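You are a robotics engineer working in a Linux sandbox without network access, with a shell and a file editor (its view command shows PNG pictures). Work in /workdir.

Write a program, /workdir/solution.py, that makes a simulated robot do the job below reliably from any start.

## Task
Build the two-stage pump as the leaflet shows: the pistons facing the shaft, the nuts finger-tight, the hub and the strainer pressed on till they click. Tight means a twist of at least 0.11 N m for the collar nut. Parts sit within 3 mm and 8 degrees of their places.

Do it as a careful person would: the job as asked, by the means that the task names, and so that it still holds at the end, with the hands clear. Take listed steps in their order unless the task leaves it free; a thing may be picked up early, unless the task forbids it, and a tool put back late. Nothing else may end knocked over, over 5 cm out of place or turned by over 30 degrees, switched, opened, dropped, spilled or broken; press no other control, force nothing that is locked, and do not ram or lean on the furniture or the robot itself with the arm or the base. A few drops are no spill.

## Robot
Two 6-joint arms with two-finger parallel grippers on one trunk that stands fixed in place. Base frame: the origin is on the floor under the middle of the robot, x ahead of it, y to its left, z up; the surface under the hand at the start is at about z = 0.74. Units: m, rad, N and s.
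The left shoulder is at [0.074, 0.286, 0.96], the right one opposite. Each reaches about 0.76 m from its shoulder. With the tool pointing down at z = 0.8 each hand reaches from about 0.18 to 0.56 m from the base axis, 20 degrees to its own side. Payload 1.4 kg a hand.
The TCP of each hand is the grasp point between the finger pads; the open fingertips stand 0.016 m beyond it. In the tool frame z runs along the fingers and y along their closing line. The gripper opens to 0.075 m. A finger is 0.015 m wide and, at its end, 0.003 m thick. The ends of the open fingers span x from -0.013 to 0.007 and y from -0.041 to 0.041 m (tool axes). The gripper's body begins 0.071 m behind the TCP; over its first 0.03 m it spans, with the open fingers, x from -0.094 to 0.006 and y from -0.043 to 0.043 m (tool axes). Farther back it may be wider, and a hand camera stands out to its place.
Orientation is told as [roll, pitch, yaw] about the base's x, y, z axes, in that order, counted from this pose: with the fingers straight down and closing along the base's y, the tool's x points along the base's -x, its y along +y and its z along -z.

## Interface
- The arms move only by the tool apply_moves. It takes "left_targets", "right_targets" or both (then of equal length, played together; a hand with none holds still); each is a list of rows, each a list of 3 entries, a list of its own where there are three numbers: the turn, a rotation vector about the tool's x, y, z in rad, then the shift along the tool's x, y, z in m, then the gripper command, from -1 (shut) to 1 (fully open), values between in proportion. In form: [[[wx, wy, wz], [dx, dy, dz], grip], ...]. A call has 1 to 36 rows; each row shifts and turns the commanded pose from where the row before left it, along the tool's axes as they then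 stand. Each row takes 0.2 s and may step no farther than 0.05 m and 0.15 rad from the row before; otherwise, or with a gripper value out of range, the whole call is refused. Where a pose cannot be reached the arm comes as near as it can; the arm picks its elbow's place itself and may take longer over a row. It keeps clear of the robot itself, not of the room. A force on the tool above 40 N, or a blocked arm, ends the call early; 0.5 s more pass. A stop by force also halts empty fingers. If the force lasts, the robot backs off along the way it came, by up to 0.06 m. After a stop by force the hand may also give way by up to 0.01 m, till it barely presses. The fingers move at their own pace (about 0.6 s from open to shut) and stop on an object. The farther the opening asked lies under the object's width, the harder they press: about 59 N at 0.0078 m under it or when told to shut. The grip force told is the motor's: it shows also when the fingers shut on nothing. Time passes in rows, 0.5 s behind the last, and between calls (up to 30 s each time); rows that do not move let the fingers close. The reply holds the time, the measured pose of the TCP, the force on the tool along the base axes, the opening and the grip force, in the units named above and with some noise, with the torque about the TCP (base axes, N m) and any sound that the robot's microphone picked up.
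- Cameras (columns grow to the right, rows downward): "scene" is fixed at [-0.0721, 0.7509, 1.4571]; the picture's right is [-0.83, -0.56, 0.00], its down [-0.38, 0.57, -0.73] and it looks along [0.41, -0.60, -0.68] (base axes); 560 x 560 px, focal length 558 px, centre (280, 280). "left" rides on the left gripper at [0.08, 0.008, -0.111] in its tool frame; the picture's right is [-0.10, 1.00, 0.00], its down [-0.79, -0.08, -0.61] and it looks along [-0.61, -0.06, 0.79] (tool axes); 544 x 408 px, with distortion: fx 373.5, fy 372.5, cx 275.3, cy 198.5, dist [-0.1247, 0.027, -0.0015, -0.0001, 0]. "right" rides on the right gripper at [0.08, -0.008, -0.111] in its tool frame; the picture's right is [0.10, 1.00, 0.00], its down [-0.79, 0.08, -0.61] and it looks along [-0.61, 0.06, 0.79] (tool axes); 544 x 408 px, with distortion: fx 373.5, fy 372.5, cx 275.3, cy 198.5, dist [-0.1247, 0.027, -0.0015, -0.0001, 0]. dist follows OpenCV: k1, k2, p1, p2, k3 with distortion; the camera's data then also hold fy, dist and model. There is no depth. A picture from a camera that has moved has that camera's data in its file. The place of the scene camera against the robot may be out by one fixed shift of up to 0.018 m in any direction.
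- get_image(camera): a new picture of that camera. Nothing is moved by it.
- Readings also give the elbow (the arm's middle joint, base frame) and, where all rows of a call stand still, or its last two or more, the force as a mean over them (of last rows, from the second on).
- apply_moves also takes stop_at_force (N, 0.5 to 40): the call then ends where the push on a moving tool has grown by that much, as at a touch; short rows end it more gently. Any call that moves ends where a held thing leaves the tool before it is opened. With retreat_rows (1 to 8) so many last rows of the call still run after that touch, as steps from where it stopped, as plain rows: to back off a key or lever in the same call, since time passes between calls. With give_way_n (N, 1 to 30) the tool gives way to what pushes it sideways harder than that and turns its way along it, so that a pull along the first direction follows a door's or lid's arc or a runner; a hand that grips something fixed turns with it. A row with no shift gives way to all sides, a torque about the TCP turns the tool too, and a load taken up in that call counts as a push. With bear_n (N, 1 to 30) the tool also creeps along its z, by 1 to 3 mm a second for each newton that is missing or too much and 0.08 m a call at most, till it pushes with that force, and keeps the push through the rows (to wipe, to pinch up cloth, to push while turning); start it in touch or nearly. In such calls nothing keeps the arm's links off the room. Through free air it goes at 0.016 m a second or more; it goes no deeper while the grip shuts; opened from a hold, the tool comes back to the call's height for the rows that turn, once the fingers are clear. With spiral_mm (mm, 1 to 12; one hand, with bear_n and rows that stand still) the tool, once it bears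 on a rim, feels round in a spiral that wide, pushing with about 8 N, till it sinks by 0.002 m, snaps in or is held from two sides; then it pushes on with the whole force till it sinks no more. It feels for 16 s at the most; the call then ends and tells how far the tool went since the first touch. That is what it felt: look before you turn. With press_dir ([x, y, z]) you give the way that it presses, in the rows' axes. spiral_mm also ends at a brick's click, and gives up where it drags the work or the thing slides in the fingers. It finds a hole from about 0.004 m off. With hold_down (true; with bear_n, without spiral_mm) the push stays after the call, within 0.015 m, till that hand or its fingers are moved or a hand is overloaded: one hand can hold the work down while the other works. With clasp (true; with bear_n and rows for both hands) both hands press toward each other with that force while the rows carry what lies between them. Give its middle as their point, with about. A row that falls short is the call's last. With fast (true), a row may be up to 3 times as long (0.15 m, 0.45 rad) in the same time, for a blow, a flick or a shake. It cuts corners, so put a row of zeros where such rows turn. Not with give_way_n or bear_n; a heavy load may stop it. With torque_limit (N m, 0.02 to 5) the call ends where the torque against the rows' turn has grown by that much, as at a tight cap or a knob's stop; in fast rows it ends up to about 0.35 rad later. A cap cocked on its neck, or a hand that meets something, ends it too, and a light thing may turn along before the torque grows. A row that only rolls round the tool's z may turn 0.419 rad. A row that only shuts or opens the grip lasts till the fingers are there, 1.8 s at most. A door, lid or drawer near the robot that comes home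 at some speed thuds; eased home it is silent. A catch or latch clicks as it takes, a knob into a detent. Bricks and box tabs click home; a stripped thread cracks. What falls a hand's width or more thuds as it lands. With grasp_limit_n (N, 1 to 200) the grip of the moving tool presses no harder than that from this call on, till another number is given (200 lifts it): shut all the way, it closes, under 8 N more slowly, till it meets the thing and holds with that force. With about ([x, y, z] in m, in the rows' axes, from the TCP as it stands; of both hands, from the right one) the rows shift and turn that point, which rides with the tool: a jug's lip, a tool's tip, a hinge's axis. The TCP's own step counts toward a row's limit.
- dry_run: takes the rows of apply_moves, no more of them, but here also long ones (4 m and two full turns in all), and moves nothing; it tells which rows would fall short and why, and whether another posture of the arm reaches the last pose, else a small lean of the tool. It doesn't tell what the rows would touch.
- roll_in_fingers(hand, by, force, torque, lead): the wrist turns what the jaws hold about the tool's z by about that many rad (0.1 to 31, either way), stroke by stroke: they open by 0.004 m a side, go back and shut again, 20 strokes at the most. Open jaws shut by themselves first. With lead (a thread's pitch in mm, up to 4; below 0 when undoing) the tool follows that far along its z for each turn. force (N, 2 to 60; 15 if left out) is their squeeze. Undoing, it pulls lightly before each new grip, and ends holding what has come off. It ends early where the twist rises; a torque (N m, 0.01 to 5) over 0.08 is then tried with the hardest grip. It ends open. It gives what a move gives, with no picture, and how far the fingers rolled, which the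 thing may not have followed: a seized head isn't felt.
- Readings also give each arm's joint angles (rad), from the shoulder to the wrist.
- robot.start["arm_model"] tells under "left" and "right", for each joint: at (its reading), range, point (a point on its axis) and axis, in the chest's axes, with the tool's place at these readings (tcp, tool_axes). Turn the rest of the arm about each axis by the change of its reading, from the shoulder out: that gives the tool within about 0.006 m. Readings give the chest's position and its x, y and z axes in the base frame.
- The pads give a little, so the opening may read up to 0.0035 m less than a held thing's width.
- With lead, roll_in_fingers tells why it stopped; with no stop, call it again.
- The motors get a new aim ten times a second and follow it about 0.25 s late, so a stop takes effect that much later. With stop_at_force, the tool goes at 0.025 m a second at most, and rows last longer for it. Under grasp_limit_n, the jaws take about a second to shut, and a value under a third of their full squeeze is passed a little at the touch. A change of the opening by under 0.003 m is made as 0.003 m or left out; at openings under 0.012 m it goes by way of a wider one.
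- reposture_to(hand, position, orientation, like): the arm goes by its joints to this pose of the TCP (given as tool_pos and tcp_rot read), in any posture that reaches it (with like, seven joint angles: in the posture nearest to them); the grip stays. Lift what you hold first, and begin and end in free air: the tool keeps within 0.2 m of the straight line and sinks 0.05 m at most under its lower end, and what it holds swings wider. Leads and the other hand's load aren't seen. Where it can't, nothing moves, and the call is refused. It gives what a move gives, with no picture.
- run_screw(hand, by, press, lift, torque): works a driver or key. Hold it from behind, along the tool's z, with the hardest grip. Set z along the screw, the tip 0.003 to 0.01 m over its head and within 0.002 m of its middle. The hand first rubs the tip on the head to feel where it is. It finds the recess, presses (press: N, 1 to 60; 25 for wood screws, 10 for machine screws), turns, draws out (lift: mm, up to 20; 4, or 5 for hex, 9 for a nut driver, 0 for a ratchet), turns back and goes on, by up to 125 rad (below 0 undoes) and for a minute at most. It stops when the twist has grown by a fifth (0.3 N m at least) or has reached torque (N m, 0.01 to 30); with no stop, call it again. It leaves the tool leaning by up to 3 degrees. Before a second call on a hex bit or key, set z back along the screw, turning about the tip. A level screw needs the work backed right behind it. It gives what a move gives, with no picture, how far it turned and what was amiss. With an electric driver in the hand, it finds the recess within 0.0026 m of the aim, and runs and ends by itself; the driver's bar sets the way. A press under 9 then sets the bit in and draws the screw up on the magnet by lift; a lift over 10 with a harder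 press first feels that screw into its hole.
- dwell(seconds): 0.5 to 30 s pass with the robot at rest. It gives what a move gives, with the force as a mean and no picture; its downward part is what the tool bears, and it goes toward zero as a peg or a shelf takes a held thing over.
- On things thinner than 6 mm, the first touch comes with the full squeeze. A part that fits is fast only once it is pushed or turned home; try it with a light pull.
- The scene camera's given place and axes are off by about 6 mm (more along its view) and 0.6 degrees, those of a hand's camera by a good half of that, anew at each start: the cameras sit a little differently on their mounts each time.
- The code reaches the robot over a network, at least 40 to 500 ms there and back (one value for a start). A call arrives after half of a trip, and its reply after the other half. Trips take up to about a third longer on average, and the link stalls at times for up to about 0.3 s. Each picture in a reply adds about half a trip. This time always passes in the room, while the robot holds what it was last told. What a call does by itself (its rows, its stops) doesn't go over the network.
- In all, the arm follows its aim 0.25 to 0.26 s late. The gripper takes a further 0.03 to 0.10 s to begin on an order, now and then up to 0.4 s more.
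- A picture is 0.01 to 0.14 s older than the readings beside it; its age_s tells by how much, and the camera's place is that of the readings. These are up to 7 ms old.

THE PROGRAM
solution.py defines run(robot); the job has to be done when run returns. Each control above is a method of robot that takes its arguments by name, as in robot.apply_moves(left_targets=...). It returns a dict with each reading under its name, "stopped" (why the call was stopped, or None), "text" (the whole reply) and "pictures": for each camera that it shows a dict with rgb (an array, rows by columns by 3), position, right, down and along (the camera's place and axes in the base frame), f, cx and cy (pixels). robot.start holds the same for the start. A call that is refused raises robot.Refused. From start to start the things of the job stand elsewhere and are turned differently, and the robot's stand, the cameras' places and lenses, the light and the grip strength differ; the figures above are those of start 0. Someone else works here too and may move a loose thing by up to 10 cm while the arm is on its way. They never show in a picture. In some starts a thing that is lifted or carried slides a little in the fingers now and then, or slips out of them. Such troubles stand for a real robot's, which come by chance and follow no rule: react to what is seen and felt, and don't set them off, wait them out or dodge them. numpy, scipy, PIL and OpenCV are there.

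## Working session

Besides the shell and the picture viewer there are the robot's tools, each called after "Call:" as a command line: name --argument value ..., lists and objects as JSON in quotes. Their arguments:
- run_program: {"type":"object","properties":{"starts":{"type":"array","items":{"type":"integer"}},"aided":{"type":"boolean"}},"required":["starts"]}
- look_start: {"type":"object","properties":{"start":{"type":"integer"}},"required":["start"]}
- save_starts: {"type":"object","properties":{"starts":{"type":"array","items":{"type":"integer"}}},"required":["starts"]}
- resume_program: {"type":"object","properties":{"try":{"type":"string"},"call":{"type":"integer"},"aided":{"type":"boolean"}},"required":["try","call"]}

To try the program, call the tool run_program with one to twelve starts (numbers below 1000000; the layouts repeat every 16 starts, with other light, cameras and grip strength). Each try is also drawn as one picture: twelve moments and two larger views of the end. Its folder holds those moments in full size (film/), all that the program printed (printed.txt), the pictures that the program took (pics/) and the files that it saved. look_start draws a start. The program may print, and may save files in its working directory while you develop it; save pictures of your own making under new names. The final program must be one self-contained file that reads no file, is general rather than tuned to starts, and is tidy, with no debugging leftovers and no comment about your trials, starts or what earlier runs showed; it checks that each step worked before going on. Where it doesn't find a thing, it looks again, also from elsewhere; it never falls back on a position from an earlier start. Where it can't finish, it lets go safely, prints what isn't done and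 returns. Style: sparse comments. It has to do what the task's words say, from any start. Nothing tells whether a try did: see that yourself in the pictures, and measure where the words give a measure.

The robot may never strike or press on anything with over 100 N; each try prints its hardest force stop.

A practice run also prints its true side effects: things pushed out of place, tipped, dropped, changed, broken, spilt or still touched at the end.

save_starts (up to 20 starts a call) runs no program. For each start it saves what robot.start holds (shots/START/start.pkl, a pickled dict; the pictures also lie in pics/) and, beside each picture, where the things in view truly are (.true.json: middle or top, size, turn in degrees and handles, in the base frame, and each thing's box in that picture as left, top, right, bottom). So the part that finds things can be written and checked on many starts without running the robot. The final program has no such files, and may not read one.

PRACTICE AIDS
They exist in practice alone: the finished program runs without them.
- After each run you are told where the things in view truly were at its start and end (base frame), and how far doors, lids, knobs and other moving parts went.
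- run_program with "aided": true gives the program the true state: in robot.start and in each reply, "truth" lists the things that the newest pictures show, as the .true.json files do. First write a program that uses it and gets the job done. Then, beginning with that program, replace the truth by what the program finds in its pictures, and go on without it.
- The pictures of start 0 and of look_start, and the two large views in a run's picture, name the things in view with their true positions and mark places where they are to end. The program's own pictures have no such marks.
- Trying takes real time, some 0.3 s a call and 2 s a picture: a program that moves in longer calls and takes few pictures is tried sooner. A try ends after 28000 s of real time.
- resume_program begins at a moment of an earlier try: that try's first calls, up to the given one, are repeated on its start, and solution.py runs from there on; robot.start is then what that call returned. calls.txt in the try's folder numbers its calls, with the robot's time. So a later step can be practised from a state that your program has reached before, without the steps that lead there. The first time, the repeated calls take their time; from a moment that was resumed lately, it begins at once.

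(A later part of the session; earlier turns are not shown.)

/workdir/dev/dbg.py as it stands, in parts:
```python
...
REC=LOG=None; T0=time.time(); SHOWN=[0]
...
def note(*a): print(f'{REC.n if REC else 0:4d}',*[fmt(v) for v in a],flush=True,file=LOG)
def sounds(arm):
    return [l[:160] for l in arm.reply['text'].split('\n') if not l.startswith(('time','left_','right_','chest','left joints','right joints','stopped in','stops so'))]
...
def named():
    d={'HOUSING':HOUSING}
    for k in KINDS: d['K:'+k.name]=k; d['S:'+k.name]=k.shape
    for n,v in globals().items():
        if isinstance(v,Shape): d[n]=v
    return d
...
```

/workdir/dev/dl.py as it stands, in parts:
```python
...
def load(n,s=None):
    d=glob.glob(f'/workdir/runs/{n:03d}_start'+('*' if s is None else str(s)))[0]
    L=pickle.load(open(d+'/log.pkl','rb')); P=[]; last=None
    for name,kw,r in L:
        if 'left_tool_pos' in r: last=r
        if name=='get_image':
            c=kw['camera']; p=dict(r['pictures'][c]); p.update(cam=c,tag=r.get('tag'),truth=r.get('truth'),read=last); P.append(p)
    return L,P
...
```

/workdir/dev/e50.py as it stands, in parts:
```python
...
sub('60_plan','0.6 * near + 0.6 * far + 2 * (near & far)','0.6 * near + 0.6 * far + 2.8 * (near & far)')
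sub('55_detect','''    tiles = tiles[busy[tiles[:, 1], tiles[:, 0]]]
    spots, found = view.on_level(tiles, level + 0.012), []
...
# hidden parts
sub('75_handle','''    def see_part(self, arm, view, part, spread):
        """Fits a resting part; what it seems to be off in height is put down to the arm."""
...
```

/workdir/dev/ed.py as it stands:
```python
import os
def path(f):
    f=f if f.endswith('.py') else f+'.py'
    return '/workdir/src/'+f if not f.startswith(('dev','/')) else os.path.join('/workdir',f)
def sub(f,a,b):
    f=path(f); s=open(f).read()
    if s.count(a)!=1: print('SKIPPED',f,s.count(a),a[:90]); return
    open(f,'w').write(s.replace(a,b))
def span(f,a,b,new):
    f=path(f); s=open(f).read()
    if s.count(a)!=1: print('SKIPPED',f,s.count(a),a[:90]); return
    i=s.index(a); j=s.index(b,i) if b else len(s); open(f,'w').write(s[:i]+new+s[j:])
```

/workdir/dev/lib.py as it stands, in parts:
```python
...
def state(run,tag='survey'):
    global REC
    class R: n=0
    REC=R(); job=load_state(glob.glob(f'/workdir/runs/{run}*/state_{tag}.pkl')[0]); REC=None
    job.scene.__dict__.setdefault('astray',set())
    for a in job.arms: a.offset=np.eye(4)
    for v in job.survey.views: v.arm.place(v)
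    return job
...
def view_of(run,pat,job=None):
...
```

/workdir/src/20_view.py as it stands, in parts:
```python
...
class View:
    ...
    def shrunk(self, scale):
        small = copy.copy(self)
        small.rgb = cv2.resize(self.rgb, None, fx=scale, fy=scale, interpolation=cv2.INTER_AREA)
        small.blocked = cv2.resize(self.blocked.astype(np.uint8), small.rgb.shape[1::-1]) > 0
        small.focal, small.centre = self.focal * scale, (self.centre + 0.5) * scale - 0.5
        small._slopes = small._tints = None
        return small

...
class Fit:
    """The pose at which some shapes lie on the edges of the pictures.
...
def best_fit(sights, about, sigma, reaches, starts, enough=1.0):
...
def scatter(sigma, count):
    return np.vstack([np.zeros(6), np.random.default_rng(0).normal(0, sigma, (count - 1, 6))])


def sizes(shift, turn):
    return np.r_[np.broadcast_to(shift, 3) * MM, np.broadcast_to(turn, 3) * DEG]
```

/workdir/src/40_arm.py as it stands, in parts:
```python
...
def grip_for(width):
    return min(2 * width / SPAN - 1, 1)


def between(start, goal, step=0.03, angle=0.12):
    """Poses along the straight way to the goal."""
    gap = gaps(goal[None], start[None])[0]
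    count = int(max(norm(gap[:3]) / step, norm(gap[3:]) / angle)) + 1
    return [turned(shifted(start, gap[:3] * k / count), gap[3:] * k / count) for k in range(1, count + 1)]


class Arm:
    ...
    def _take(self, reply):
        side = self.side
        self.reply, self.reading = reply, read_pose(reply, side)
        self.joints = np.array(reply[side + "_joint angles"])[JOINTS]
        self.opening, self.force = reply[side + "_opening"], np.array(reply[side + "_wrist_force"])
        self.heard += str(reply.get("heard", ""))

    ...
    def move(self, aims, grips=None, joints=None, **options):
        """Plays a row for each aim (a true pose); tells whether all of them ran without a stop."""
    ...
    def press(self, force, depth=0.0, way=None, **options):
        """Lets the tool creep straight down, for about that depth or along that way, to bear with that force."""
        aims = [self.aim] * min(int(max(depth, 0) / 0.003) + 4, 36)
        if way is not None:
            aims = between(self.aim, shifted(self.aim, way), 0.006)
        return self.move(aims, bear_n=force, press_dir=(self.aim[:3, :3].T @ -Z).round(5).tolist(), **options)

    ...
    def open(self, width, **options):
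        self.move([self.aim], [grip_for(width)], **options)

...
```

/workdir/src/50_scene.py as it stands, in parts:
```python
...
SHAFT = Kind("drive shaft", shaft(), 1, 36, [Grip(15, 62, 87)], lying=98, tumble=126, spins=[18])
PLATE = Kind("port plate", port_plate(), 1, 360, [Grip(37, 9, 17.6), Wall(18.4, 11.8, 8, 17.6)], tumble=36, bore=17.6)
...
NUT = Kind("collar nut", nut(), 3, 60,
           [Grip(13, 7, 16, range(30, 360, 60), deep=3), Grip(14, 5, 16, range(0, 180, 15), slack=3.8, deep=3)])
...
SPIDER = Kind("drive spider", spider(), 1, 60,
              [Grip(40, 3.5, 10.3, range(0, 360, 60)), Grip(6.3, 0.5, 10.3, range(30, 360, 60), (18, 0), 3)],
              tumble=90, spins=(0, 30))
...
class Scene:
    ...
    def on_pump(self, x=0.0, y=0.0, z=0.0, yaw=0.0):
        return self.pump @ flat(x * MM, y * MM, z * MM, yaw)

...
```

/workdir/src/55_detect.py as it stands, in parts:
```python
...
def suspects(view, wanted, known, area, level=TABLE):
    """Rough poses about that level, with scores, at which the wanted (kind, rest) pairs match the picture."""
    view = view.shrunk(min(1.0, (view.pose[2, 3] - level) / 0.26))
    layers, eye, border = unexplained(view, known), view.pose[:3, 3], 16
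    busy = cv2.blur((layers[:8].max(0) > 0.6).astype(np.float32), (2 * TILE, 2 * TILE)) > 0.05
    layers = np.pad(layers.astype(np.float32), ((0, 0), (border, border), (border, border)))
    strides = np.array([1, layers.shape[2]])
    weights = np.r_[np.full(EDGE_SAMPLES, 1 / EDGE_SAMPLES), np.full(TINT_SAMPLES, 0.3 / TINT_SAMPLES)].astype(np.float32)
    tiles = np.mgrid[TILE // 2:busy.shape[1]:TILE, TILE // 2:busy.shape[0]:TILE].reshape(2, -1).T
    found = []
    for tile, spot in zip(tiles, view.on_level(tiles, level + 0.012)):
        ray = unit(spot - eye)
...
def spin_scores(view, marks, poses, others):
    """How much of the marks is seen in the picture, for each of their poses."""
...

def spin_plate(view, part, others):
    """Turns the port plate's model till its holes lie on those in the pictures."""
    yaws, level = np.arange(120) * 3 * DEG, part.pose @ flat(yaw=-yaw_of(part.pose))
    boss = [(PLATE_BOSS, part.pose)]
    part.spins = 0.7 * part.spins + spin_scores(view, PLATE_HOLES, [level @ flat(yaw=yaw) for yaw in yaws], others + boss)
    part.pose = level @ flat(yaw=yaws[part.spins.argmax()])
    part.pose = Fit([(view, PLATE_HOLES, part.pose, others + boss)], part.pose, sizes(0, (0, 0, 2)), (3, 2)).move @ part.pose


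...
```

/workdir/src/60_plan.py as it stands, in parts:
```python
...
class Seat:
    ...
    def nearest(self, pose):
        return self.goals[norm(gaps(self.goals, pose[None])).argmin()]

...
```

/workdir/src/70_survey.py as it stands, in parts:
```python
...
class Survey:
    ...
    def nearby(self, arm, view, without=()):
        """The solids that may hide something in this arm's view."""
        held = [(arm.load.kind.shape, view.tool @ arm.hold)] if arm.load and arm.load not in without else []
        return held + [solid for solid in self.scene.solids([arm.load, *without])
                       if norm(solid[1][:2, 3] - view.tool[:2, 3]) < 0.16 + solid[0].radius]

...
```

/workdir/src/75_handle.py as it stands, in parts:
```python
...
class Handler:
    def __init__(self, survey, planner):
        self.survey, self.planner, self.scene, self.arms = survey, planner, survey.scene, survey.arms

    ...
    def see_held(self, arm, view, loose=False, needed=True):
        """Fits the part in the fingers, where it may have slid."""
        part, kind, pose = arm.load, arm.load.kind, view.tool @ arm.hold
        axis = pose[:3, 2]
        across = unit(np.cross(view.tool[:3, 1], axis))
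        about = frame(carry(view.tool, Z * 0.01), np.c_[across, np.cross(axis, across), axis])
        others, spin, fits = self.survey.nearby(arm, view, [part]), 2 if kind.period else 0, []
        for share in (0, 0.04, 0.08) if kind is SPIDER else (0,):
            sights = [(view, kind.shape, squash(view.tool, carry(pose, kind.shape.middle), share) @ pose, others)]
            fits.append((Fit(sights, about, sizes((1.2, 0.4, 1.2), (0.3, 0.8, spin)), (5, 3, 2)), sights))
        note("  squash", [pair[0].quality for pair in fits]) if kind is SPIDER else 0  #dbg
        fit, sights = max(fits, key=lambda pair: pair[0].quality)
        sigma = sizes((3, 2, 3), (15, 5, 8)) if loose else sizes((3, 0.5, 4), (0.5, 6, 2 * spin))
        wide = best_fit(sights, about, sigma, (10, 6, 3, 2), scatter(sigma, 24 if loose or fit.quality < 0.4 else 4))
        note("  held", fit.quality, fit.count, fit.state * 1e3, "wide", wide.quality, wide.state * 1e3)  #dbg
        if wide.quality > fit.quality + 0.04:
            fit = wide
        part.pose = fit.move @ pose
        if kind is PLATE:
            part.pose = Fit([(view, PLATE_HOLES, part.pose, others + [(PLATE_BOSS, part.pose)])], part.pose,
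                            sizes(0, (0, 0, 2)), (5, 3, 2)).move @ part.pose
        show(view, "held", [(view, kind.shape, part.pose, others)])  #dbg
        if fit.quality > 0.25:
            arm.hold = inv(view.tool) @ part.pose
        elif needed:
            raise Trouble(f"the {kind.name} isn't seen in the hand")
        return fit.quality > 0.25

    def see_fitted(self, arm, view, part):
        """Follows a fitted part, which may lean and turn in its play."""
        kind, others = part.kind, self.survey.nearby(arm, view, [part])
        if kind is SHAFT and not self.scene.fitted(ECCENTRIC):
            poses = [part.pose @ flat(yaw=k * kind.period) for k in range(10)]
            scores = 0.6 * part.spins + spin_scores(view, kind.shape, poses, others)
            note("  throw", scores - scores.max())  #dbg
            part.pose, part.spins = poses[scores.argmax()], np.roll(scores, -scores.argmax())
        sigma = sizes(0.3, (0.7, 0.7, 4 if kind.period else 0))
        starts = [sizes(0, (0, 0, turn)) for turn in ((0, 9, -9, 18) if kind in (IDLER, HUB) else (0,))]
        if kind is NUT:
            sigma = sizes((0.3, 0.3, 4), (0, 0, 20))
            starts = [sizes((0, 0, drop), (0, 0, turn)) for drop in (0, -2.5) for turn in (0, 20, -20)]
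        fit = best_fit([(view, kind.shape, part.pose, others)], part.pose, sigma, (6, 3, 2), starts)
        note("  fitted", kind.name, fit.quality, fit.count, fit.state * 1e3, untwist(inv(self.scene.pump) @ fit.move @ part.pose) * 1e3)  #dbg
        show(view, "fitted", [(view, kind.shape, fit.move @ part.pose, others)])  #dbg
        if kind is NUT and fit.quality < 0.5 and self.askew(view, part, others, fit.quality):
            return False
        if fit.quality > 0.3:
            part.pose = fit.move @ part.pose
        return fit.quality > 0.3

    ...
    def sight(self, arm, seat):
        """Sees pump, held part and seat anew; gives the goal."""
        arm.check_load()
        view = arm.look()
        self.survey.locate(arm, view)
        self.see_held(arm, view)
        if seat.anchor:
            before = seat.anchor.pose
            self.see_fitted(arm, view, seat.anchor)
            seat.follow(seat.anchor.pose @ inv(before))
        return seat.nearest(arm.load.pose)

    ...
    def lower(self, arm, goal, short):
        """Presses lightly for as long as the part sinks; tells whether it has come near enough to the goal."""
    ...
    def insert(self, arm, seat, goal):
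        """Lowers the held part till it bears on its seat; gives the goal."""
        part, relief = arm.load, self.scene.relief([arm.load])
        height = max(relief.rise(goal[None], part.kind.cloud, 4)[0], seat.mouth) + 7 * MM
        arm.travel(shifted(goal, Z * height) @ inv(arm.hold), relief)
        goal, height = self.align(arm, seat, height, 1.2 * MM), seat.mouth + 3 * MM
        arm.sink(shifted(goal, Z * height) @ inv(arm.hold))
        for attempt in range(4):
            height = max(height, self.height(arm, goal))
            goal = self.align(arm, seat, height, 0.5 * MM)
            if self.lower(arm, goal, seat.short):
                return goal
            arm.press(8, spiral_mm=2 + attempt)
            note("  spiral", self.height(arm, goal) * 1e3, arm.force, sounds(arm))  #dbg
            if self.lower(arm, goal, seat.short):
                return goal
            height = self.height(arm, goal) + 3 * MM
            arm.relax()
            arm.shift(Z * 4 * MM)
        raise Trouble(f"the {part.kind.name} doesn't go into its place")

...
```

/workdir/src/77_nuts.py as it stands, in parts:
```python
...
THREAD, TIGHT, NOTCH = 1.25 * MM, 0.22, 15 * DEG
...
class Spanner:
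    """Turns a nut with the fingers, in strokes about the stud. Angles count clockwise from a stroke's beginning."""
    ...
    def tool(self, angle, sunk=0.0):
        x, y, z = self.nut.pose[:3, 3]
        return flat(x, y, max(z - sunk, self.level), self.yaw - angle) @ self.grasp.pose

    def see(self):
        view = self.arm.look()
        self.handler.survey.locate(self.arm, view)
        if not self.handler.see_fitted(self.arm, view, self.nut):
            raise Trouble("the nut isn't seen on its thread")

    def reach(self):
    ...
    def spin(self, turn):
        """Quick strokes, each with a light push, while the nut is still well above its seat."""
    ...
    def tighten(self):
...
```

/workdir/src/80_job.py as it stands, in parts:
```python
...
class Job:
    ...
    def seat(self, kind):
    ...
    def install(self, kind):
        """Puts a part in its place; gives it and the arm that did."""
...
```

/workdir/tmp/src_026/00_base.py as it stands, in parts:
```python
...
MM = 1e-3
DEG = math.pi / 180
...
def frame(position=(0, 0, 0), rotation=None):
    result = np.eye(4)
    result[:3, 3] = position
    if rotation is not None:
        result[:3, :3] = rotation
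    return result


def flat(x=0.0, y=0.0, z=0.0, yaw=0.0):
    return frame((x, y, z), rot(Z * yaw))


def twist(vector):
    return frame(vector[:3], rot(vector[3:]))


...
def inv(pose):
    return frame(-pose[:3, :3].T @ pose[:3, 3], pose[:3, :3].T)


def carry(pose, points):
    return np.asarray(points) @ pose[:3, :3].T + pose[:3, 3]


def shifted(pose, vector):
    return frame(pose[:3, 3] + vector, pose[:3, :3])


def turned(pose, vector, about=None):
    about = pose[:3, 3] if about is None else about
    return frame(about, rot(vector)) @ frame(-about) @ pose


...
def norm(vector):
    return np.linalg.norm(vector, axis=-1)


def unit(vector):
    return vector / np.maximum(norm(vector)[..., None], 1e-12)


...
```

```bash
cd /workdir && cat > dev/t50.py <<'E'
from lib import *
import re
from multiprocessing import Pool
def vec(s): return np.array([float(x) for x in s.split()])*1e-3
def one(run):
    out=[]; L=open(run+'/log.txt').read().splitlines(); first=False; name=os.path.basename(run); N=named()
    for l in L:
        if ' closed ' in l: first=True
        m=re.match(r'\s*(\d+)\s+held (\S+) (\S+) \[(.*?)\] wide (\S+) \[(.*?)\]',l)
        if not m: continue
        n=int(m[1]); q,qw=float(m[2]),float(m[5]); st=vec(m[6]) if qw>q+.04 else vec(m[4])
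        if not first and qw<=q+.04: continue
        first=False
        try: v=view_of(name,'%04d*held*'%n)
        except IndexError: continue
        nm,final=v.rec['solids'][0]; kind=N['K'+nm[1:]]
        if kind in (SPIDER,PLATE): continue
        others=[(N[a],b) for a,b in v.rec['others']]
        def ab(p):
            axis=p[:3,2]; across=unit(np.cross(v.tool[:3,1],axis)); return frame(carry(v.tool,Z*.01),np.c_[across,np.cross(axis,across),axis])
        pose=final
        for _ in range(3): about=ab(pose); pose=about@inv(twist(st))@inv(about)@final
        about=ab(pose); spin=2 if kind.period else 0; sights=[(v,kind.shape,pose,others)]
        fit=Fit(sights,about,sizes((1.2,.4,1.2),(.3,.8,spin)),(5,3,2))
        slid=best_fit(sights,about,sizes((2.5,.4,2.5),(.3,.8,spin)),(5,3,2),scatter(sizes((1.5,0,2),0),8))
        wide=vec(m[6])
        if slid.quality>fit.quality+.04 or qw>q+.04:
            f=lambda s:' '.join('%5.1f'%x for x in np.r_[s[:3]*1e3,s[3:]/DEG])
            out.append(f'{name[4:]:8}{n:5} {kind.name.split()[-1][:6]:6} n {fit.quality:.2f} | s {slid.quality:.2f} {f(slid.state)} | w {qw:.2f} {f(wide)}')
    return out
with Pool(6) as p:
    for o in p.map(one,sorted(glob.glob('/workdir/runs/03[45]_*'))): print('\n'.join(o))
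E
time python dev/t50.py
```

```text
start17   608 bearin n 0.63 | s 0.64  -1.7  -0.1   1.1   0.0  -0.9  -0.0 | w 0.68  -0.8  -0.0   0.1   0.0  -2.3   0.0
start17   649 spacer n 0.72 | s 0.73   1.3   0.2  -0.1  -0.0   0.5  -0.0 | w 0.77   0.8   0.2   0.4  -0.0   2.0  -0.0
start18   627 spacer n 0.69 | s 0.69   0.0   0.2  -0.3  -0.0   0.6   0.0 | w 0.73  -0.9   0.2   0.3  -0.0   1.9   0.0
start18   694 strain n 0.52 | s 0.54  -0.9  -0.1   1.1   0.0   0.5   0.0 | w 0.57  -0.2  -0.1   0.3   0.2   3.4  -0.0

start20   686 spacer n 0.64 | s 0.65   1.5  -0.1  -0.2  -0.0   0.4  -0.0 | w 0.69   1.0  -0.1   0.4  -0.0   2.2  -0.0
start20   750 strain n 0.28 | s 0.28   0.4   0.0   0.3  -0.0  -0.1   0.0 | w 0.56   1.6   1.2  -0.8  -9.8   0.8  -0.2
start21   453 nut    n 0.00 | s 0.00   0.0   0.0   0.0   0.0   0.0   0.0 | w 0.37   1.7   0.2  -2.2  -0.0  -5.3  -0.2
start21   457 nut    n 0.34 | s 0.36   0.5   0.1  -0.9   0.0  -0.1  -0.0 | w 0.39  -0.9   0.1   1.3   0.0   4.3   0.4
start21   526 bearin n 0.67 | s 0.67  -0.7   0.0   1.7   0.0  -0.9   0.0 | w 0.71   0.4   0.1   0.3   0.0  -2.8   0.0
start21   634 strain n 0.57 | s 0.57   0.1  -0.2  -1.1   0.0   0.7  -0.0 | w 0.62  -3.6  -0.5  -2.7  -1.5  10.0   0.0
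start21   653 strain n 0.38 | s 0.44  -0.4   0.1   3.1   0.0   0.2  -0.0 | w 0.53   0.3  -1.4   2.3   5.4   2.7   0.3
start21   678 strain n 0.49 | s 0.50  -0.3   0.2  -0.2   0.0   0.3  -0.0 | w 0.59  -4.8  -0.0  -3.4   0.1   8.8  -0.0
start21   697 strain n 0.35 | s 0.38  -1.0   0.1   1.8   0.0   0.1  -0.0 | w 0.48  -0.5  -2.3   1.1   6.9   2.4  -0.4
start21   699 strain n 0.52 | s 0.57  -0.2  -0.2   3.1  -0.1  -0.0   0.0 | w 0.59  -0.2  -0.1   3.5  -0.1   0.1   0.0
start21   722 strain n 0.52 | s 0.53   0.1  -0.1  -0.4  -0.0   0.6  -0.0 | w 0.63  -3.9  -0.7  -1.4  -2.7  10.6  -1.5
start21   724 strain n 0.63 | s 0.69  -0.9  -0.2  -2.5   0.0   0.5   0.0 | w 0.69  -0.9  -0.2  -2.6   0.1   0.6   0.0
start21   741 strain n 0.43 | s 0.46  -0.3  -0.2   2.5  -0.0   0.1   0.0 | w 0.52   0.5  -2.0   2.0   5.7   2.6  -0.2
start21   778 strain n 0.52 | s 0.55  -0.6  -0.1   1.6   0.0  -0.6   0.0 | w 0.57   1.8  -0.3  -0.1  -0.0   1.0   0.0
start26   187 bearin n 0.57 | s 0.57  -0.4   0.1  -0.2  -0.1  -0.9  -0.0 | w 0.62   0.5   0.1  -0.6  -0.1  -1.9  -0.0
start26   624 nut    n 0.02 | s 0.10   0.7   0.0   2.8  -0.0  -0.0  -0.0 | w 0.40   3.6   0.0   5.3  -0.0   7.3  -0.0
start27   644 bearin n 0.64 | s 0.64  -1.7  -0.1   1.0  -0.0  -1.1   0.0 | w 0.69  -0.4  -0.0  -0.2   0.0  -2.6   0.0
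start27   685 spacer n 0.39 | s 0.39   0.0  -0.0   0.3  -0.0  -0.2  -0.0 | w 0.44   0.4  -0.1   0.6  -0.0   4.3  -0.0
start29   636 spacer n 0.54 | s 0.54  -0.1   0.1  -0.0  -0.0   0.5   0.0 | w 0.59  -1.0   0.0   0.4  -0.0   1.8   0.0
start29   722 strain n 0.51 | s 0.56   1.8   0.2  -3.4   0.0   0.6  -0.0 | w 0.56   1.7   0.1  -3.4  -0.1   1.0  -0.0


start35   257 shaft  n 0.31 | s 0.39  -1.3  -0.1  -2.7  -0.1  -0.3   0.4 | w 0.39  -1.1  -0.1  -2.9  -0.1  -0.2   0.3
start35   774 bearin n 0.53 | s 0.54   0.8  -0.0  -0.3  -0.0  -0.6  -0.0 | w 0.59   1.6  -0.1  -0.3   0.0   2.3   0.0
start35   819 spacer n 0.48 | s 0.48   0.4   0.0  -0.4   0.0   0.4  -0.0 | w 0.53  -0.4  -0.0   0.5   0.0   2.6  -0.0
start35   885 strain n 0.36 | s 0.50   0.7  -0.1   2.3  -0.0  -0.7   0.0 | w 0.59   0.0  -0.1   1.4  -0.1  -7.8  -0.0
start42   691 bearin n 0.32 | s 0.59   1.9  -0.1   1.3  -0.0  -0.3   0.0 | w 0.64   2.5  -0.2   1.1  -0.0   0.9   0.0
start42   805 bearin n 0.51 | s 0.53  -2.2   0.0   1.6  -0.0  -0.8   0.0 | w 0.55  -1.8   0.0   1.2  -0.0  -1.9   0.0
real	0m10.668s
user	0m20.249s
sys	0m0.291s
```

```bash
cd /workdir/dev && cat > /tmp/e1.py <<'E'
from ed import *
sub('55_detect','''    view = view.shrunk(min(1.0, (view.pose[2, 3] - level) / 0.26))
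''','''    if view.pose[2, 3] < level + 0.05:
        return []
    view = view.shrunk(np.clip((view.pose[2, 3] - level) / 0.26, 0.35, 1))
''')
sub('55_detect','''def spin_plate(view, part, others):''','''def spin_shaft(view, part, others):
    """Turns the shaft's model, tooth by tooth, till its eccentric lies on that in the pictures."""
    poses = [part.pose @ flat(yaw=k * SHAFT.period) for k in range(10)]
    scores = 0.6 * part.spins + spin_scores(view, SHAFT.shape, poses, others)
    note("  throw", scores - scores.max())  #dbg
    part.pose, part.spins = poses[scores.argmax()], np.roll(scores, -scores.argmax())


def spin_plate(view, part, others):''')
span('75_handle','''            poses = [part.pose @ flat(yaw=k * kind.period) for k in range(10)]''','''        sigma = sizes(0.3, (0.7''','''            spin_shaft(view, part, others)
''')
span('75_handle','''        sigma = sizes((3, 2, 3), (15, 5, 8)) if loose''','''        part.pose = fit.move @ pose
''','''        slid = best_fit(sights, about, sizes((2.5, 0.4, 2.5), (0.3, 0.8, spin)), (5, 3, 2), scatter(sizes((1.5, 0, 2), 0), 6))
        sigma = sizes((3, 2, 3), (15, 5, 8)) if loose else sizes((3, 0.5, 4), (0.5, 6, 2 * spin))
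        wide = best_fit(sights, about, sigma, (10, 6, 3, 2), scatter(sigma, 24 if loose or fit.quality < 0.4 else 4))
        note("  held", fit.quality, fit.count, fit.state * 1e3, "slid", slid.quality, "wide", wide.quality, wide.state * 1e3)  #dbg
        for other in (slid, wide):
            if other.quality > fit.quality + 0.04 + (0.004 if loose else 0.012) * norm(other.state[3:5]) / DEG:
                fit = other
''')
sub('75_handle','''        self.see_held(arm, view)
        if seat.anchor:''','''        self.see_held(arm, view)
        if seat.kind is SHAFT:
            spin_shaft(view, arm.load, self.survey.nearby(arm, view, [arm.load]))
            arm.hold = inv(view.tool) @ arm.load.pose
            self.see_held(arm, view)
        if seat.anchor:''')
span('75_handle','''            if self.lower(arm, goal, seat.short):
                return goal
            arm.press(8, spiral_mm''','''            if self.lower(arm, goal, seat.short):
                return goal
            height =''','''            if self.lower(arm, goal, seat.short):
                return goal
            if part.kind is SHAFT and self.mesh(arm, seat, goal):
                return seat.nearest(arm.pose @ arm.hold)
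            arm.press(8 + 3 * attempt, spiral_mm=2 + attempt)
            note("  spiral", self.height(arm, goal) * 1e3, arm.force, sounds(arm))  #dbg
''')
E
sed -n 1,24p dbg.py | cut -c1-200; sed -n 39,120p dbg.py | cut -c1-240
```

```text
import os, pickle, time, io, sys
np.set_printoptions(precision=2,suppress=True,linewidth=220)
class Rec:
    def __init__(s,robot,n=0): s.robot=robot; s.start=robot.start; s.n=n; s.Refused=robot.Refused; s.last=robot.start; s.seen=None; s.cpu=time.process_time(); globals().update(CALLS=open('mycalls.txt'
    def __getattr__(s,name):
        f=getattr(s.robot,name)
        def call(**kw):
            t0=time.time(); c0=time.process_time(); r=f(**kw); s.n+=1
            rows=kw.get('left_targets') or kw.get('right_targets') or []; side='left' if 'left_targets' in kw else 'right'
            extra=[l[:200] for l in r.get('text','').split('\n') if not l.startswith(('time','left_','right_','chest','left joints','right joints','stops so far'))] if name!='get_image' else ''
            CALLS.write(f"{s.n} {name} {side if rows else ''} rows {len(rows)} {({k:v for k,v in kw.items() if 'targets' not in k})} cpu {c0-s.cpu:.2f} wall {time.time()-t0:.2f} sim {r.get('time_s',0)
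            if 'time_s' in r: s.last=r
            if 'truth' in r and r['truth']: s.seen=r['truth']
            return r
        return call
REC=LOG=None; T0=time.time(); SHOWN=[0]
def fmt(a):
    if isinstance(a,(float,np.floating)): return '%.3g'%a
    if isinstance(a,np.ndarray): return '['+' '.join(('%.1f' if np.abs(a).max()>1.5 else '%.3f')%v for v in a.ravel())+']'
    if isinstance(a,list): return ' '.join(fmt(v) for v in a)
    return str(a)
def note(*a): print(f'{REC.n if REC else 0:4d}',*[fmt(v) for v in a],flush=True,file=LOG)
def sounds(arm):
    return [l[:160] for l in arm.reply['text'].split('\n') if not l.startswith(('time','left_','right_','chest','left joints','right joints','stopped in','stops so'))]
def save_state(job,tag):
    keep=job.mishaps; job.mishaps=None
    try: save_state_(job,tag)
    finally: job.mishaps=keep
def save_state_(job,tag):
    ids={id(v):n for n,v in named().items()}; ids[id(REC)]='REC'
    for n,v in globals().items():
        if isinstance(v,type) and v.__module__==Job.__module__: ids[id(v)]='C:'+n
    class P(pickle.Pickler):
        def persistent_id(s,o): return ids.get(id(o))
        def reducer_override(s,o):
            if id(type(o)) in ids: return (object.__new__,(type(o),),{k:({} if k=='_grown' else None if k in('_slopes','_tints') else v) for k,v in o.__dict__.items()})
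            return NotImplemented
    P(open(f'state_{tag}.pkl','wb')).dump((REC.n,job)); note('STATE',tag,'real %.0f s'%(time.time()-T0),'sim',REC.last['time_s'])
def load_state(path):
    d=named(); d['REC']=REC
    class U(pickle.Unpickler):
        def persistent_load(s,n): return globals()[n[2:]] if n.startswith('C:') else d[n]
    REC.n,job=U(open(path,'rb')).load(); return job
def truth_parts(T):
    out=[]
    for t in T:
        k=[k for k in KINDS if k.name==t['name']][0]; yaw=(t['yaw']+(90 if k in(PLATE,CARRIER) else 0))*DEG
        R=rot(Z*yaw) if t['tilt']<45 else rot(Z*(yaw+math.pi/2))@rot(Y*t['tilt']*DEG)
        out.append(Part(k,frame(np.array(t['centre'])-R@k.shape.middle,R)))
        if t['tilt']<45: out[-1].pose[2,3]=t['foot_top_z'][0]
    return out

def dbg_lead(arm):
    if REC: CALLS.write('      lead %s\n'%fmt(gaps(arm.command[None],arm.reading[None])[0]*1e3))

def dbg_start(job):
    global REC,JOB
    REC=Rec(job.arms[0].robot)
    if RESUME:
        job=load_state(RESUME); job.done=getattr(job,'done',len(job.scene.fitted()))
        for a in job.arms: a.__dict__.setdefault('heard',''); a.__dict__.setdefault('failures',[])
        job.scene.ground=Scene().ground; job.scene.__dict__.setdefault('astray',set()); job.placed=None; job.__dict__.setdefault('considered',[]); job.mishaps=(Trouble,REC.Refused,ValueError,IndexError,cv2.error)
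    for a in job.arms: a.robot=REC
    JOB=job; return job

def dbg_build(self):
    if self.scene.pump is None:
        self.survey.calibrate(); save_state(self,"cal")
    if self.survey.views:
        self.survey.find_parts()
        note([(p.kind.name, round(float(p.belief), 1)) for p in self.scene.parts]); save_state(self,"survey")
    for kind in STEPS[self.done:STOP]:
        self.gather()
        self.persist(self.step,kind); save_state(self,str(self.done))
Job.build=dbg_build
```

```bash
cd /workdir/dev && python - <<'E'
s=open('/tmp/e1.py').read().replace('''                return seat.nearest(arm.pose @ arm.hold)
''','''                return goal
''')
s+=r"""
sub('75_handle','''    def insert(self, arm, seat, goal):''','''    def mesh(self, arm, seat, goal):
        \"\"\"Twists the shaft to and fro on the idler's teeth; failing that, the seat is turned for the next try.\"\"\"
        arm.press(6, aims=[turned(arm.aim, Z * angle, goal[:3, 3]) for angle in np.r_[0:16:4, 16:-16:-4, -16:1:4] * DEG])
        note("  mesh", self.height(arm, goal) * 1e3, arm.force, sounds(arm))  #dbg
        if self.lower(arm, goal, seat.short):
            return True
        seat.goals = seat.goals @ flat(yaw=SHAFT.period / 4)
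        return False

    def insert(self, arm, seat, goal):''')
sub('75_handle','arm.press(2, way=way)','arm.press(2, aims=between(arm.aim, shifted(arm.aim, way), 0.006))')
span('40_arm','''    def press(self, force''','''        return self.move(aims, bear_n''','''    def press(self, force, depth=0.0, aims=None, **options):
        \"\"\"Lets the tool creep straight down, for about that depth or through those aims, to bear with that force.\"\"\"
        aims = aims or [self.aim] * min(int(max(depth, 0) / 0.003) + 4, 36)
''')
sub('80_job','BEARING: (65.3, 22.6, 7, 9)','BEARING: (65.3, 22.6, 10, 9)')
sub('77_nuts','THREAD, TIGHT, NOTCH = 1.25 * MM, 0.22, 15 * DEG','THREAD, RUN, TIGHT, NOTCH = 1.25 * MM, 6.6 * MM, 0.22, 15 * DEG')
span('77_nuts','''    def __init__(self, handler, nut, level):''','''        others, options''','''    def __init__(self, handler, nut, level):
        self.handler, self.nut, self.level, self.free = handler, nut, level, True

    def choose(self):
        \"\"\"Picks the arm, its lean and the longest stroke for which it has room.\"\"\"
        handler, nut = self.handler, self.nut
''')
sub('77_nuts','''        note("  pull",''','''        sunk = min(THREAD * (self.angle - start) / math.tau, self.height - 1.6 * MM)
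        self.nut.pose = shifted(self.nut.pose, -Z * max(sunk, 0))
        note("  pull",''')
sub('77_nuts','for _ in range(int(3 * math.tau / self.sweep) + 4):','for _ in range(int((3 + self.height / THREAD) * math.tau / self.sweep) + 4):')
span('77_nuts','''        self.reach()
        for _ in range(8):''','''            note("  spun"''','''        self.choose()
        self.reach()
        self.level = max(self.level, self.nut.pose[2, 3] - RUN)
        note("  first", self.height * 1e3, (self.level - self.handler.scene.on_pump(z=86)[2, 3]) * 1e3)  #dbg
        while self.free and (before := self.height) > 2.4 * MM:
            self.free = False
            self.spin(min((before - 1.6 * MM) / THREAD, 2) * math.tau)
            self.see()
            self.free = self.height < before - 0.25 * MM
''')
sub('80_job','''            Spanner(handler, part, self.scene.on_pump(z=86)[2, 3]).tighten()''','''            self.spanner.tighten()''')
sub('80_job','''            self.placed = self.install(kind)
''','''            self.placed = self.install(kind)
            self.spanner = Spanner(handler, self.placed[0], self.scene.on_pump(z=86)[2, 3]) if kind is NUT else None
''')
sub('80_job','self.done, self.placed, self.considered = 0, None, []','self.done, self.placed, self.spanner, self.considered = 0, None, None, []')
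"""
exec(s)
E
cd .. && ./mk dbg && sed -n '/def insert/,/raise Trouble/p' src/75_handle.py && sed -n '/def finish/,$p' src/77_nuts.py
```

```text
2860 lines
    def insert(self, arm, seat, goal):
        """Lowers the held part till it bears on its seat; gives the goal."""
        part, relief = arm.load, self.scene.relief([arm.load])
        height = max(relief.rise(goal[None], part.kind.cloud, 4)[0], seat.mouth) + 7 * MM
        arm.travel(shifted(goal, Z * height) @ inv(arm.hold), relief)
        goal, height = self.align(arm, seat, height, 1.2 * MM), seat.mouth + 3 * MM
        arm.sink(shifted(goal, Z * height) @ inv(arm.hold))
        for attempt in range(4):
            height = max(height, self.height(arm, goal))
            goal = self.align(arm, seat, height, 0.5 * MM)
            if self.lower(arm, goal, seat.short):
                return goal
            if part.kind is SHAFT and self.mesh(arm, seat, goal):
                return goal
            arm.press(8 + 3 * attempt, spiral_mm=2 + attempt)
            note("  spiral", self.height(arm, goal) * 1e3, arm.force, sounds(arm))  #dbg
            if self.lower(arm, goal, seat.short):
                return goal
            height = self.height(arm, goal) + 3 * MM
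            arm.relax()
            arm.shift(Z * 4 * MM)
        raise Trouble(f"the {part.kind.name} doesn't go into its place")
    def finish(self):
        """Slow strokes till the twist stops two in a row, the second one at once."""
        before = np.inf
        for _ in range(int((3 + self.height / THREAD) * math.tau / self.sweep) + 4):
            went = self.pull()
            if before < np.inf and went < 12 * DEG:
                return True
            before = went
            if self.angle > self.sweep - 20 * DEG:
                self.regrip()
        return False

    def tighten(self):
        self.choose()
        self.reach()
        self.level = max(self.level, self.nut.pose[2, 3] - RUN)
        note("  first", self.height * 1e3, (self.level - self.handler.scene.on_pump(z=86)[2, 3]) * 1e3)  #dbg
        while self.free and (before := self.height) > 2.4 * MM:
            self.free = False
            self.spin(min((before - 1.6 * MM) / THREAD, 2) * math.tau)
            self.see()
            self.free = self.height < before - 0.25 * MM
            note("  spun", self.height * 1e3, self.bias * 1e3, self.arm.reply["time_s"])  #dbg
        tight = self.finish()
        self.arm.open(self.grasp.opening)
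        self.see()
        self.arm.shift(Z * 0.017)
        note("  tight", tight, self.height * 1e3)  #dbg
        if not tight or self.height > 3 * MM:
            raise Trouble("the nut isn't tight on the carrier")
```

```bash
cd /workdir/dev && python - <<'E'
from ed import *
sub('77_nuts','int((3 + self.height / THREAD) * math.tau','int((3 + max(self.height, 0) / THREAD) * math.tau')
E
cd .. && ./mk dbg -r 035_start30:1 -s 3; grep -n -A40 "STATE 1 " runs/035_start30/log.txt | cut -c1-170 | head -50
```

```text
035_start30 [' 119 STATE 1 real 293 s sim 306\n']
2860 lines
54: 119 STATE 1 real 293 s sim 306
55- 119 drive shaft left 0.0195 True tool [0.000 0.000] [0.225 0.165 0.790] 15
56- 121   pump 0.689 128 [2.5 -0.7 -1.1 -0.1 -11.3 2.1] [1.8 1.8 1.8 11.5 10.4 9.2]
57- 121   seen gear board suction strainer drive shaft [0.3 -0.6 0.0 0.0 0.0 10.5]
58- 123   part 0.46 0.405 336 [-0.2 -0.1 2.4 0.0 0.0 1.0]
59- 126   closed 14.2 15 0 [0.3 0.3 -0.6 1.6 1.7 -1.5] [-1.000 0.900 0.600]
60- 128   held 0.496 226 [-0.9 0.1 -0.3 0.2 5.3 -2.5] wide 0.496 [-0.9 0.2 -0.3 0.2 6.0 -2.6]
61- 129 TROUBLE the drive shaft has slipped out 
62- 130 SEARCH drive shaft [0.294 0.138 0.858]
63- 130 views 4 0 0
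64- 132   pump 0.578 352 [0.6 -0.1 -1.0 -3.7 7.5 -10.0] [0.9 0.7 0.9 4.1 5.4 3.0]
65- 134   pump 0.584 574 [0.5 0.3 -2.2 1.4 4.1 2.3] [0.7 0.5 0.7 3.2 3.9 2.4]
66- 136   pump 0.649 395 [1.8 -2.1 -1.0 9.6 -0.5 0.4] [0.8 1.2 1.5 5.4 4.7 3.5]
67- 138   pump 0.635 539 [-0.7 -1.1 -1.7 -3.5 -2.4 0.8] [0.5 0.6 0.8 3.6 3.6 2.3]
68- 138 views 6 0.00909 0.0303
69- 140   pump 0.569 812 [1.3 0.5 -2.0 -5.1 -5.0 1.1] [0.7 0.6 0.9 3.0 3.0 2.6]
70- 142   pump 0.615 562 [-0.3 -0.4 0.1 -2.6 2.3 -0.1] [0.5 0.4 0.6 3.1 3.0 2.3]
71- 142 drive shaft right 10.9 False tool [41.2 -2.3] [0.190 0.073 0.758] 15
72- 146 TROUBLE OpenCV(4.12.0) /io/opencv/modules/calib3d/src/undistort.dispatch.cpp:347: error: (-215:Assertion failed) CV_IS_MAT(_src) && CV_IS_MAT(_dst) && (_src->rows
73- Traceback (most recent call last):
74-  File "solution.py", line 2602, in persist
75-    return action(*arguments)
76-  File "solution.py", line 2694, in step
77-    self.placed = self.install(kind)
78-                  ~~~~~~~~~~~~^^^^^^
79-  File "solution.py", line 2675, in install
80-    plan = handler.fetch(seat)
81-  File "solution.py", line 2335, in fetch
82-    if not self.approach(plan):
83-           ~~~~~~~~~~~~~^^^^^^
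84-  File "solution.py", line 2205, in approach
85-    seen = take_stock(view, scene, close=True)
86-  File "solution.py", line 1534, in take_stock
87-    for new in sightings(view, scene):
88-               ~~~~~~~~~^^^^^^^^^^^^^
89-  File "solution.py", line 1503, in sightings
90-    for kind, placed in candidates(view, scene, floor_for):
91-                        ~~~~~~~~~~^^^^^^^^^^^^^^^^^^^^^^^^
92-  File "solution.py", line 1489, in candidates
93-    found += suspects(view, astray, known, lambda spot: scene.floor.grown(15)[scene.floor.cells(spot)] > level - 0.02, level)
94-             ~~~~~~~~^^^^^^^^^^^^^^^^^^^^^^^^^^^^^^^^^^^^^^^^^^^^^^^^^^^^^^^^^^^^^^^^^^^^^^^^^^^^^^^^^^^^^^^^^^^^^^^^^^^^^^^^
```

Call:
resume_program --try "035_start30" --call 119

```text
start 30: the program ran to its end; ended at 451 s after 80 calls; force stops 0; side effects: none; picture: runs/036_start30/film.png
truly, at the start (base frame, m): drive shaft middle [0.227, 0.158, 0.79], turned 148.0 degrees; idler gear middle [0.548, 0.054, 0.761], turned 108.0 degrees; port plate middle [0.286, 0.496, 0.749], turned 122.0 degrees; eccentric bearing middle [0.397, -0.045, 0.747], turned 6.0 degrees; piston element middle [0.461, -0.041, 0.753], turned -49.0 degrees; piston element middle [0.32, -0.213, 0.753], turned -37.0 degrees; piston element middle [0.549, -0.282, 0.753], turned -162.0 degrees; bearing carrier middle [0.502, 0.439, 0.749], turned -40.0 degrees; shaft bearing middle [0.545, 0.093, 0.745], turned 174.0 degrees; bronze spacer middle [0.284, -0.121, 0.745], turned -106.0 degrees; drive spider middle [0.538, -0.023, 0.745], turned -85.0 degrees; collar nut middle [0.352, -0.262, 0.748], turned -139.0 degrees; collar nut middle [0.359, -0.11, 0.748], turned -127.0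 degrees; collar nut middle [0.55, -0.142, 0.748], turned 19.0 degrees; coupling hub middle [0.55, 0.253, 0.752], turned -149.0 degrees; suction strainer middle [0.218, 0.028, 0.766], turned -68.0 degrees
truly, at the end (base frame, m): drive shaft middle [0.4, 0.1, 0.811], turned 179.0 degrees; port plate middle [0.4, 0.1, 0.793], turned -90.0 degrees; eccentric bearing middle [0.397, -0.045, 0.747], turned 6.0 degrees; piston element middle [0.461, -0.041, 0.753], turned -49.0 degrees; piston element middle [0.32, -0.213, 0.753], turned -37.0 degrees; piston element middle [0.549, -0.282, 0.753], turned -162.0 degrees; bearing carrier middle [0.502, 0.439, 0.749], turned -40.0 degrees; shaft bearing middle [0.545, 0.093, 0.745], turned 174.0 degrees; bronze spacer middle [0.284, -0.121, 0.745], turned -106.0 degrees; drive spider middle [0.538, -0.023, 0.745], turned -85.0 degrees; collar nut middle [0.352, -0.262, 0.748], turned -139.0 degrees; collar nut middle [0.359, -0.11, 0.748], turned -127.0 degrees; collar nut middle [0.55, -0.142, 0.748], turned 19.0 degrees; coupling hub middle [0.55, 0.253, 0.752], turned -149.0 degrees; suction strainer middle [0.218, 0.028, 0.766], turned -68.0 degrees; gear board middle [0.39, 0.29, 0.75], turned -90.0 degrees
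Trying again: the drive shaft has slipped out.
The pump is built.
```

```bash
cd /workdir && cut -c1-170 runs/036_start30/log.txt | grep -v "  pump" | head -70; ./mk dbg -r 035_start35:1 -s 2; grep -n -A12 "STATE 1 " runs/035_start35/log.txt | cut -c1-170
```

```text
 119 drive shaft left 0.0195 True tool [0.000 0.000] [0.225 0.165 0.790] 15
 121   seen gear board suction strainer drive shaft [0.3 -0.7 0.0 0.0 0.0 13.7]
 123   part 0.467 0.4 336 [-0.3 0.3 2.6 -0.0 0.0 1.8]
 127   closed 14.2 15 0 [-0.1 0.1 -0.8 1.6 -4.1 3.6] [-1.4 0.5 2.7]
 129   held 0.498 217 [-0.3 0.0 -0.1 -0.4 3.7 -4.5] slid 0.499 wide 0.501 [-0.2 0.0 -0.3 -0.6 5.1 -5.3]
 130 TROUBLE the drive shaft has slipped out 
 131 SEARCH drive shaft [0.294 0.138 0.857]
 131 views 4 0.00612 0.0204
 133 drive shaft left 0.00289 True tool [-0.000 -0.000] [0.259 0.149 0.790] 15
 135   seen suction strainer drive shaft [0.3 0.3 0.0 -0.0 0.0 -1.8]
 137   part 0.457 0.432 338 [0.6 0.7 2.5 0.0 0.0 5.1]
 144   closed 14.2 15 0 [0.6 0.1 0.1 -2.6 2.3 1.7] [0.500 -0.700 0.400]
 146   held 0.468 255 [-0.7 0.0 -0.2 -2.9 2.7 -2.9] slid 0.471 wide 0.469 [-0.3 0.1 -0.8 -5.2 7.3 -4.6]
 148   held 0.473 258 [-0.2 0.1 0.2 -0.7 1.2 -2.8] slid 0.474 wide 0.475 [-0.5 0.2 0.7 -1.5 -1.5 -3.6]
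 148   throw [-8.1 -9.5 -9.3 -14.3 -14.3 -11.5 -11.3 0.0 -10.5 -8.9]
 148   held 0.513 253 [-0.2 0.0 0.2 -0.6 -1.9 -1.3] slid 0.515 wide 0.515 [-0.5 0.0 0.7 -0.7 -4.7 -1.1]
 148   fitted idler gear 0.603 150 [-0.2 0.1 0.1 -3.9 -8.1 6.6] [0.3 -30.0 21.5 7.5 5.5 1572.8]
 148   align [0.3 2.0 0.3 4.0 7.1 6.4]
 155   held 0.522 252 [-0.049 0.040 0.100 -0.145 -0.993 0.044] slid 0.523 wide 0.523 [-0.2 0.1 0.3 -0.2 -2.3 -0.2]
 155   throw [0.0 -16.9 -16.8 -14.0 -16.2 -16.0 -21.7 -23.0 -20.7 -18.8]
 155   held 0.523 252 [-0.056 0.010 0.085 -0.119 -0.502 0.011] slid 0.523 wide 0.523 [-0.156 0.018 0.238 -0.197 -1.457 -0.015]
 155   fitted idler gear 0.612 173 [-0.0 0.0 0.0 -0.9 -0.4 -2.1] [0.3 -30.0 21.5 7.0 4.5 1570.7]
 155   align [-1.5 -0.4 -0.0 2.7 2.5 -1.7]
 160   held 0.526 253 [-0.153 -0.003 0.194 0.881 -1.224 -0.081] slid 0.526 wide 0.527 [-0.4 0.0 0.5 1.3 -3.2 0.2]
 160   throw [0.0 -22.7 -24.2 -18.9 -21.4 -21.9 -28.2 -30.7 -29.6 -25.1]
 160   held 0.525 253 [-0.091 -0.000 0.138 0.407 -0.834 0.327] slid 0.527 wide 0.526 [-0.2 0.0 0.3 0.6 -2.1 0.5]
 160   fitted idler gear 0.616 169 [-0.0 0.0 0.0 -2.2 -0.0 -0.6] [0.2 -30.1 21.6 5.3 2.8 1570.1]
 160   align [0.8 -0.6 1.5 -2.2 -1.4 -2.5]
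 162   press 15.7 [-1.3 0.8 -15.3 1.6 9.7 -0.3] [2.5 -1.1 4.6] 
 163   press 15.6 [-1.2 0.8 -15.4 1.6 9.7 -0.3] [1.1 0.2 2.2] 
 164   mesh 2.05 [2.8 -0.9 4.7] 
 165   home 1.74 [0.1 0.3 6.6] 
 170   throw [0.0 -21.9 -25.5 -16.6 -25.1 -30.3 -34.1 -36.0 -33.9 -27.6]
 170   fitted drive shaft 0.522 283 [0.0 -0.1 0.0 -3.1 -8.8 -21.1] [-0.0 0.1 21.0 13.8 -4.8 3121.1]
 170 STATE 2 real 211 s sim 395
 170 port plate left 0.613 True tool [7.0 0.0] [0.271 0.511 0.749] 37
 172   seen port plate [-1.9 -0.1 -0.0 0.0 0.0 18.4]
 174   part 0.656 0.62 539 [-0.5 -0.2 4.5 0.0 0.0 -0.0]
 179   closed 37.4 37 0 [0.416 -0.123 -0.119 0.167 -0.487 0.237] [1.0 0.1 3.7]
 181   held 0.689 507 [-1.3 -0.0 0.3 -1.1 -4.8 -1.2] slid 0.69 wide 0.69 [-1.3 -0.0 0.3 -1.4 -5.3 -1.4]
 183   held 0.609 505 [-0.0 0.3 0.1 -2.3 0.7 4.4] slid 0.609 wide 0.611 [-0.0 0.3 0.1 -3.3 0.8 4.6]
 183   align [1.7 -0.2 -0.2 -3.7 -6.2 -11.9]
 187   held 0.62 497 [0.025 0.036 -0.093 -1.355 -1.403 -1.385] slid 0.621 wide 0.621 [0.0 0.0 -0.1 -1.9 -1.6 -1.4]
 187   align [-0.6 0.3 0.3 2.6 -2.4 3.6]
 192   press 1.78 [0.4 0.8 -1.8 -0.6 -2.2 -1.2] [0.1 0.3 -2.0] 
 193   home 0.781 [-0.2 -0.7 8.7] 
 198   fitted port plate 0.697 380 [0.0 0.0 0.2 -2.3 -2.3 -7.2] [0.0 0.0 46.0 -2.3 -2.3 -7.2]
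 198 STATE 3 real 257 s sim 445
035_start35 [' 135 STATE 1 real 346 s sim 377\n']
2860 lines
58: 135 STATE 1 real 346 s sim 377
59- 135 drive shaft left 2.29 True tool [27.8 -0.0] [0.645 0.334 0.790] 15
60- 138   seen drive shaft suction strainer [-2.2 -1.0 0.0 0.0 0.0 4.9]
61- 140   part 0.496 0.44 314 [0.3 -1.0 3.2 0.0 0.0 -4.3]
62- 148   closed 14.4 15 0 [-2.9 0.1 -2.3 0.6 -6.4 1.9] [3.6 0.2 0.8]
63- 150   held 0.457 285 [0.3 -0.2 0.8 -2.8 -4.8 11.3] wide 0.46 [-0.5 -0.1 1.1 -4.5 -16.6 11.1]
64- 152   pump 0.583 341 [0.0 -0.1 0.6 2.3 -0.1 3.2] [0.3 0.2 0.2 2.3 2.4 2.9]
65- 152   held 0.356 287 [-1.4 0.1 -0.5 2.0 17.2 -2.0] wide 0.382 [0.2 0.2 -2.4 1.0 6.2 5.7]
66- 152   fitted idler gear 0.465 124 [-0.2 -0.1 0.3 7.5 -7.0 18.9] [-0.0 -30.1 21.3 2.9 -2.7 1572.2]
67- 152   align [5.4 -4.4 1.4 -23.9 -25.9 -9.6]
68- 155   pump 0.566 334 [0.2 0.5 0.8 -1.7 -0.3 2.2] [0.3 0.3 0.3 2.4 2.4 3.2]
69- 155   held 0.351 288 [-0.1 -0.0 0.1 1.4 6.5 2.4] wide 0.368 [-0.6 0.0 -1.0 -0.4 -37.1 4.3]
70- 155   fitted idler gear 0.511 125 [-0.1 -0.1 0.1 2.2 -1.6 -10.1] [0.0 -30.2 21.4 5.9 -2.2 1562.1]
```

```bash
cd /workdir && cat > dev/resync.py <<'E'
_ds=dbg_start
def dbg_start(job):
    job=_ds(job)
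    for a in job.arms:
        a._take(REC.start); a.command=a.reading; a.grip=grip_for(a.opening)
    return job
E
./mk dbg resync -r 035_start30:1 -s 2; sed -n '128,133p' runs/035_start30/calls.txt | cut -c1-150
```

```text
035_start30 [' 119 STATE 1 real 293 s sim 306\n']
2868 lines
128 320.0 s get_image
129 322.4 s apply_moves
130 323.8 s apply_moves
131 329.3 s apply_moves
132 329.6 s get_image
133 346.1 s apply_moves
```

Call:
resume_program --try "035_start30" --call 130

```text
start 30: the program ran to its end; ended at 528 s after 63 calls; force stops 0; side effects: none; picture: runs/037_start30/film.png
truly, at the start (base frame, m): drive shaft middle [0.227, 0.158, 0.79], turned 148.0 degrees; idler gear middle [0.548, 0.054, 0.761], turned 108.0 degrees; port plate middle [0.286, 0.496, 0.749], turned 122.0 degrees; eccentric bearing middle [0.397, -0.045, 0.747], turned 6.0 degrees; piston element middle [0.461, -0.041, 0.753], turned -49.0 degrees; piston element middle [0.32, -0.213, 0.753], turned -37.0 degrees; piston element middle [0.549, -0.282, 0.753], turned -162.0 degrees; bearing carrier middle [0.502, 0.439, 0.749], turned -40.0 degrees; shaft bearing middle [0.545, 0.093, 0.745], turned 174.0 degrees; bronze spacer middle [0.284, -0.121, 0.745], turned -106.0 degrees; drive spider middle [0.538, -0.023, 0.745], turned -85.0 degrees; collar nut middle [0.352, -0.262, 0.748], turned -139.0 degrees; collar nut middle [0.359, -0.11, 0.748], turned -127.0 degrees; collar nut middle [0.55, -0.142, 0.748], turned 19.0 degrees; coupling hub middle [0.55, 0.253, 0.752], turned -149.0 degrees; suction strainer middle [0.218, 0.028, 0.766], turned -68.0 degrees
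truly, at the end (base frame, m): drive shaft middle [0.4, 0.1, 0.811], turned -44.0 degrees; idler gear middle [0.4, 0.07, 0.781], turned 169.0 degrees; port plate middle [0.286, 0.496, 0.749], turned 122.0 degrees; eccentric bearing middle [0.397, -0.045, 0.747], turned 6.0 degrees; piston element middle [0.461, -0.041, 0.753], turned -49.0 degrees; piston element middle [0.32, -0.213, 0.753], turned -37.0 degrees; piston element middle [0.549, -0.282, 0.753], turned -162.0 degrees; bearing carrier middle [0.502, 0.439, 0.749], turned -40.0 degrees; shaft bearing middle [0.545, 0.093, 0.745], turned 174.0 degrees; bronze spacer middle [0.284, -0.121, 0.745], turned -106.0 degrees; drive spider middle [0.538, -0.023, 0.745], turned -85.0 degrees; collar nut middle [0.352, -0.262, 0.748], turned -139.0 degrees; collar nut middle [0.359, -0.11, 0.748], turned -127.0 degrees; collar nut middle [0.55, -0.142, 0.748], turned 19.0 degrees; coupling hub middle [0.55, 0.253, 0.752], turned -149.0 degrees; gear board middle [0.39, 0.29, 0.75], turned -90.0 degrees
Trying again: no way is found to take the drive shaft.
The pump is built.
```

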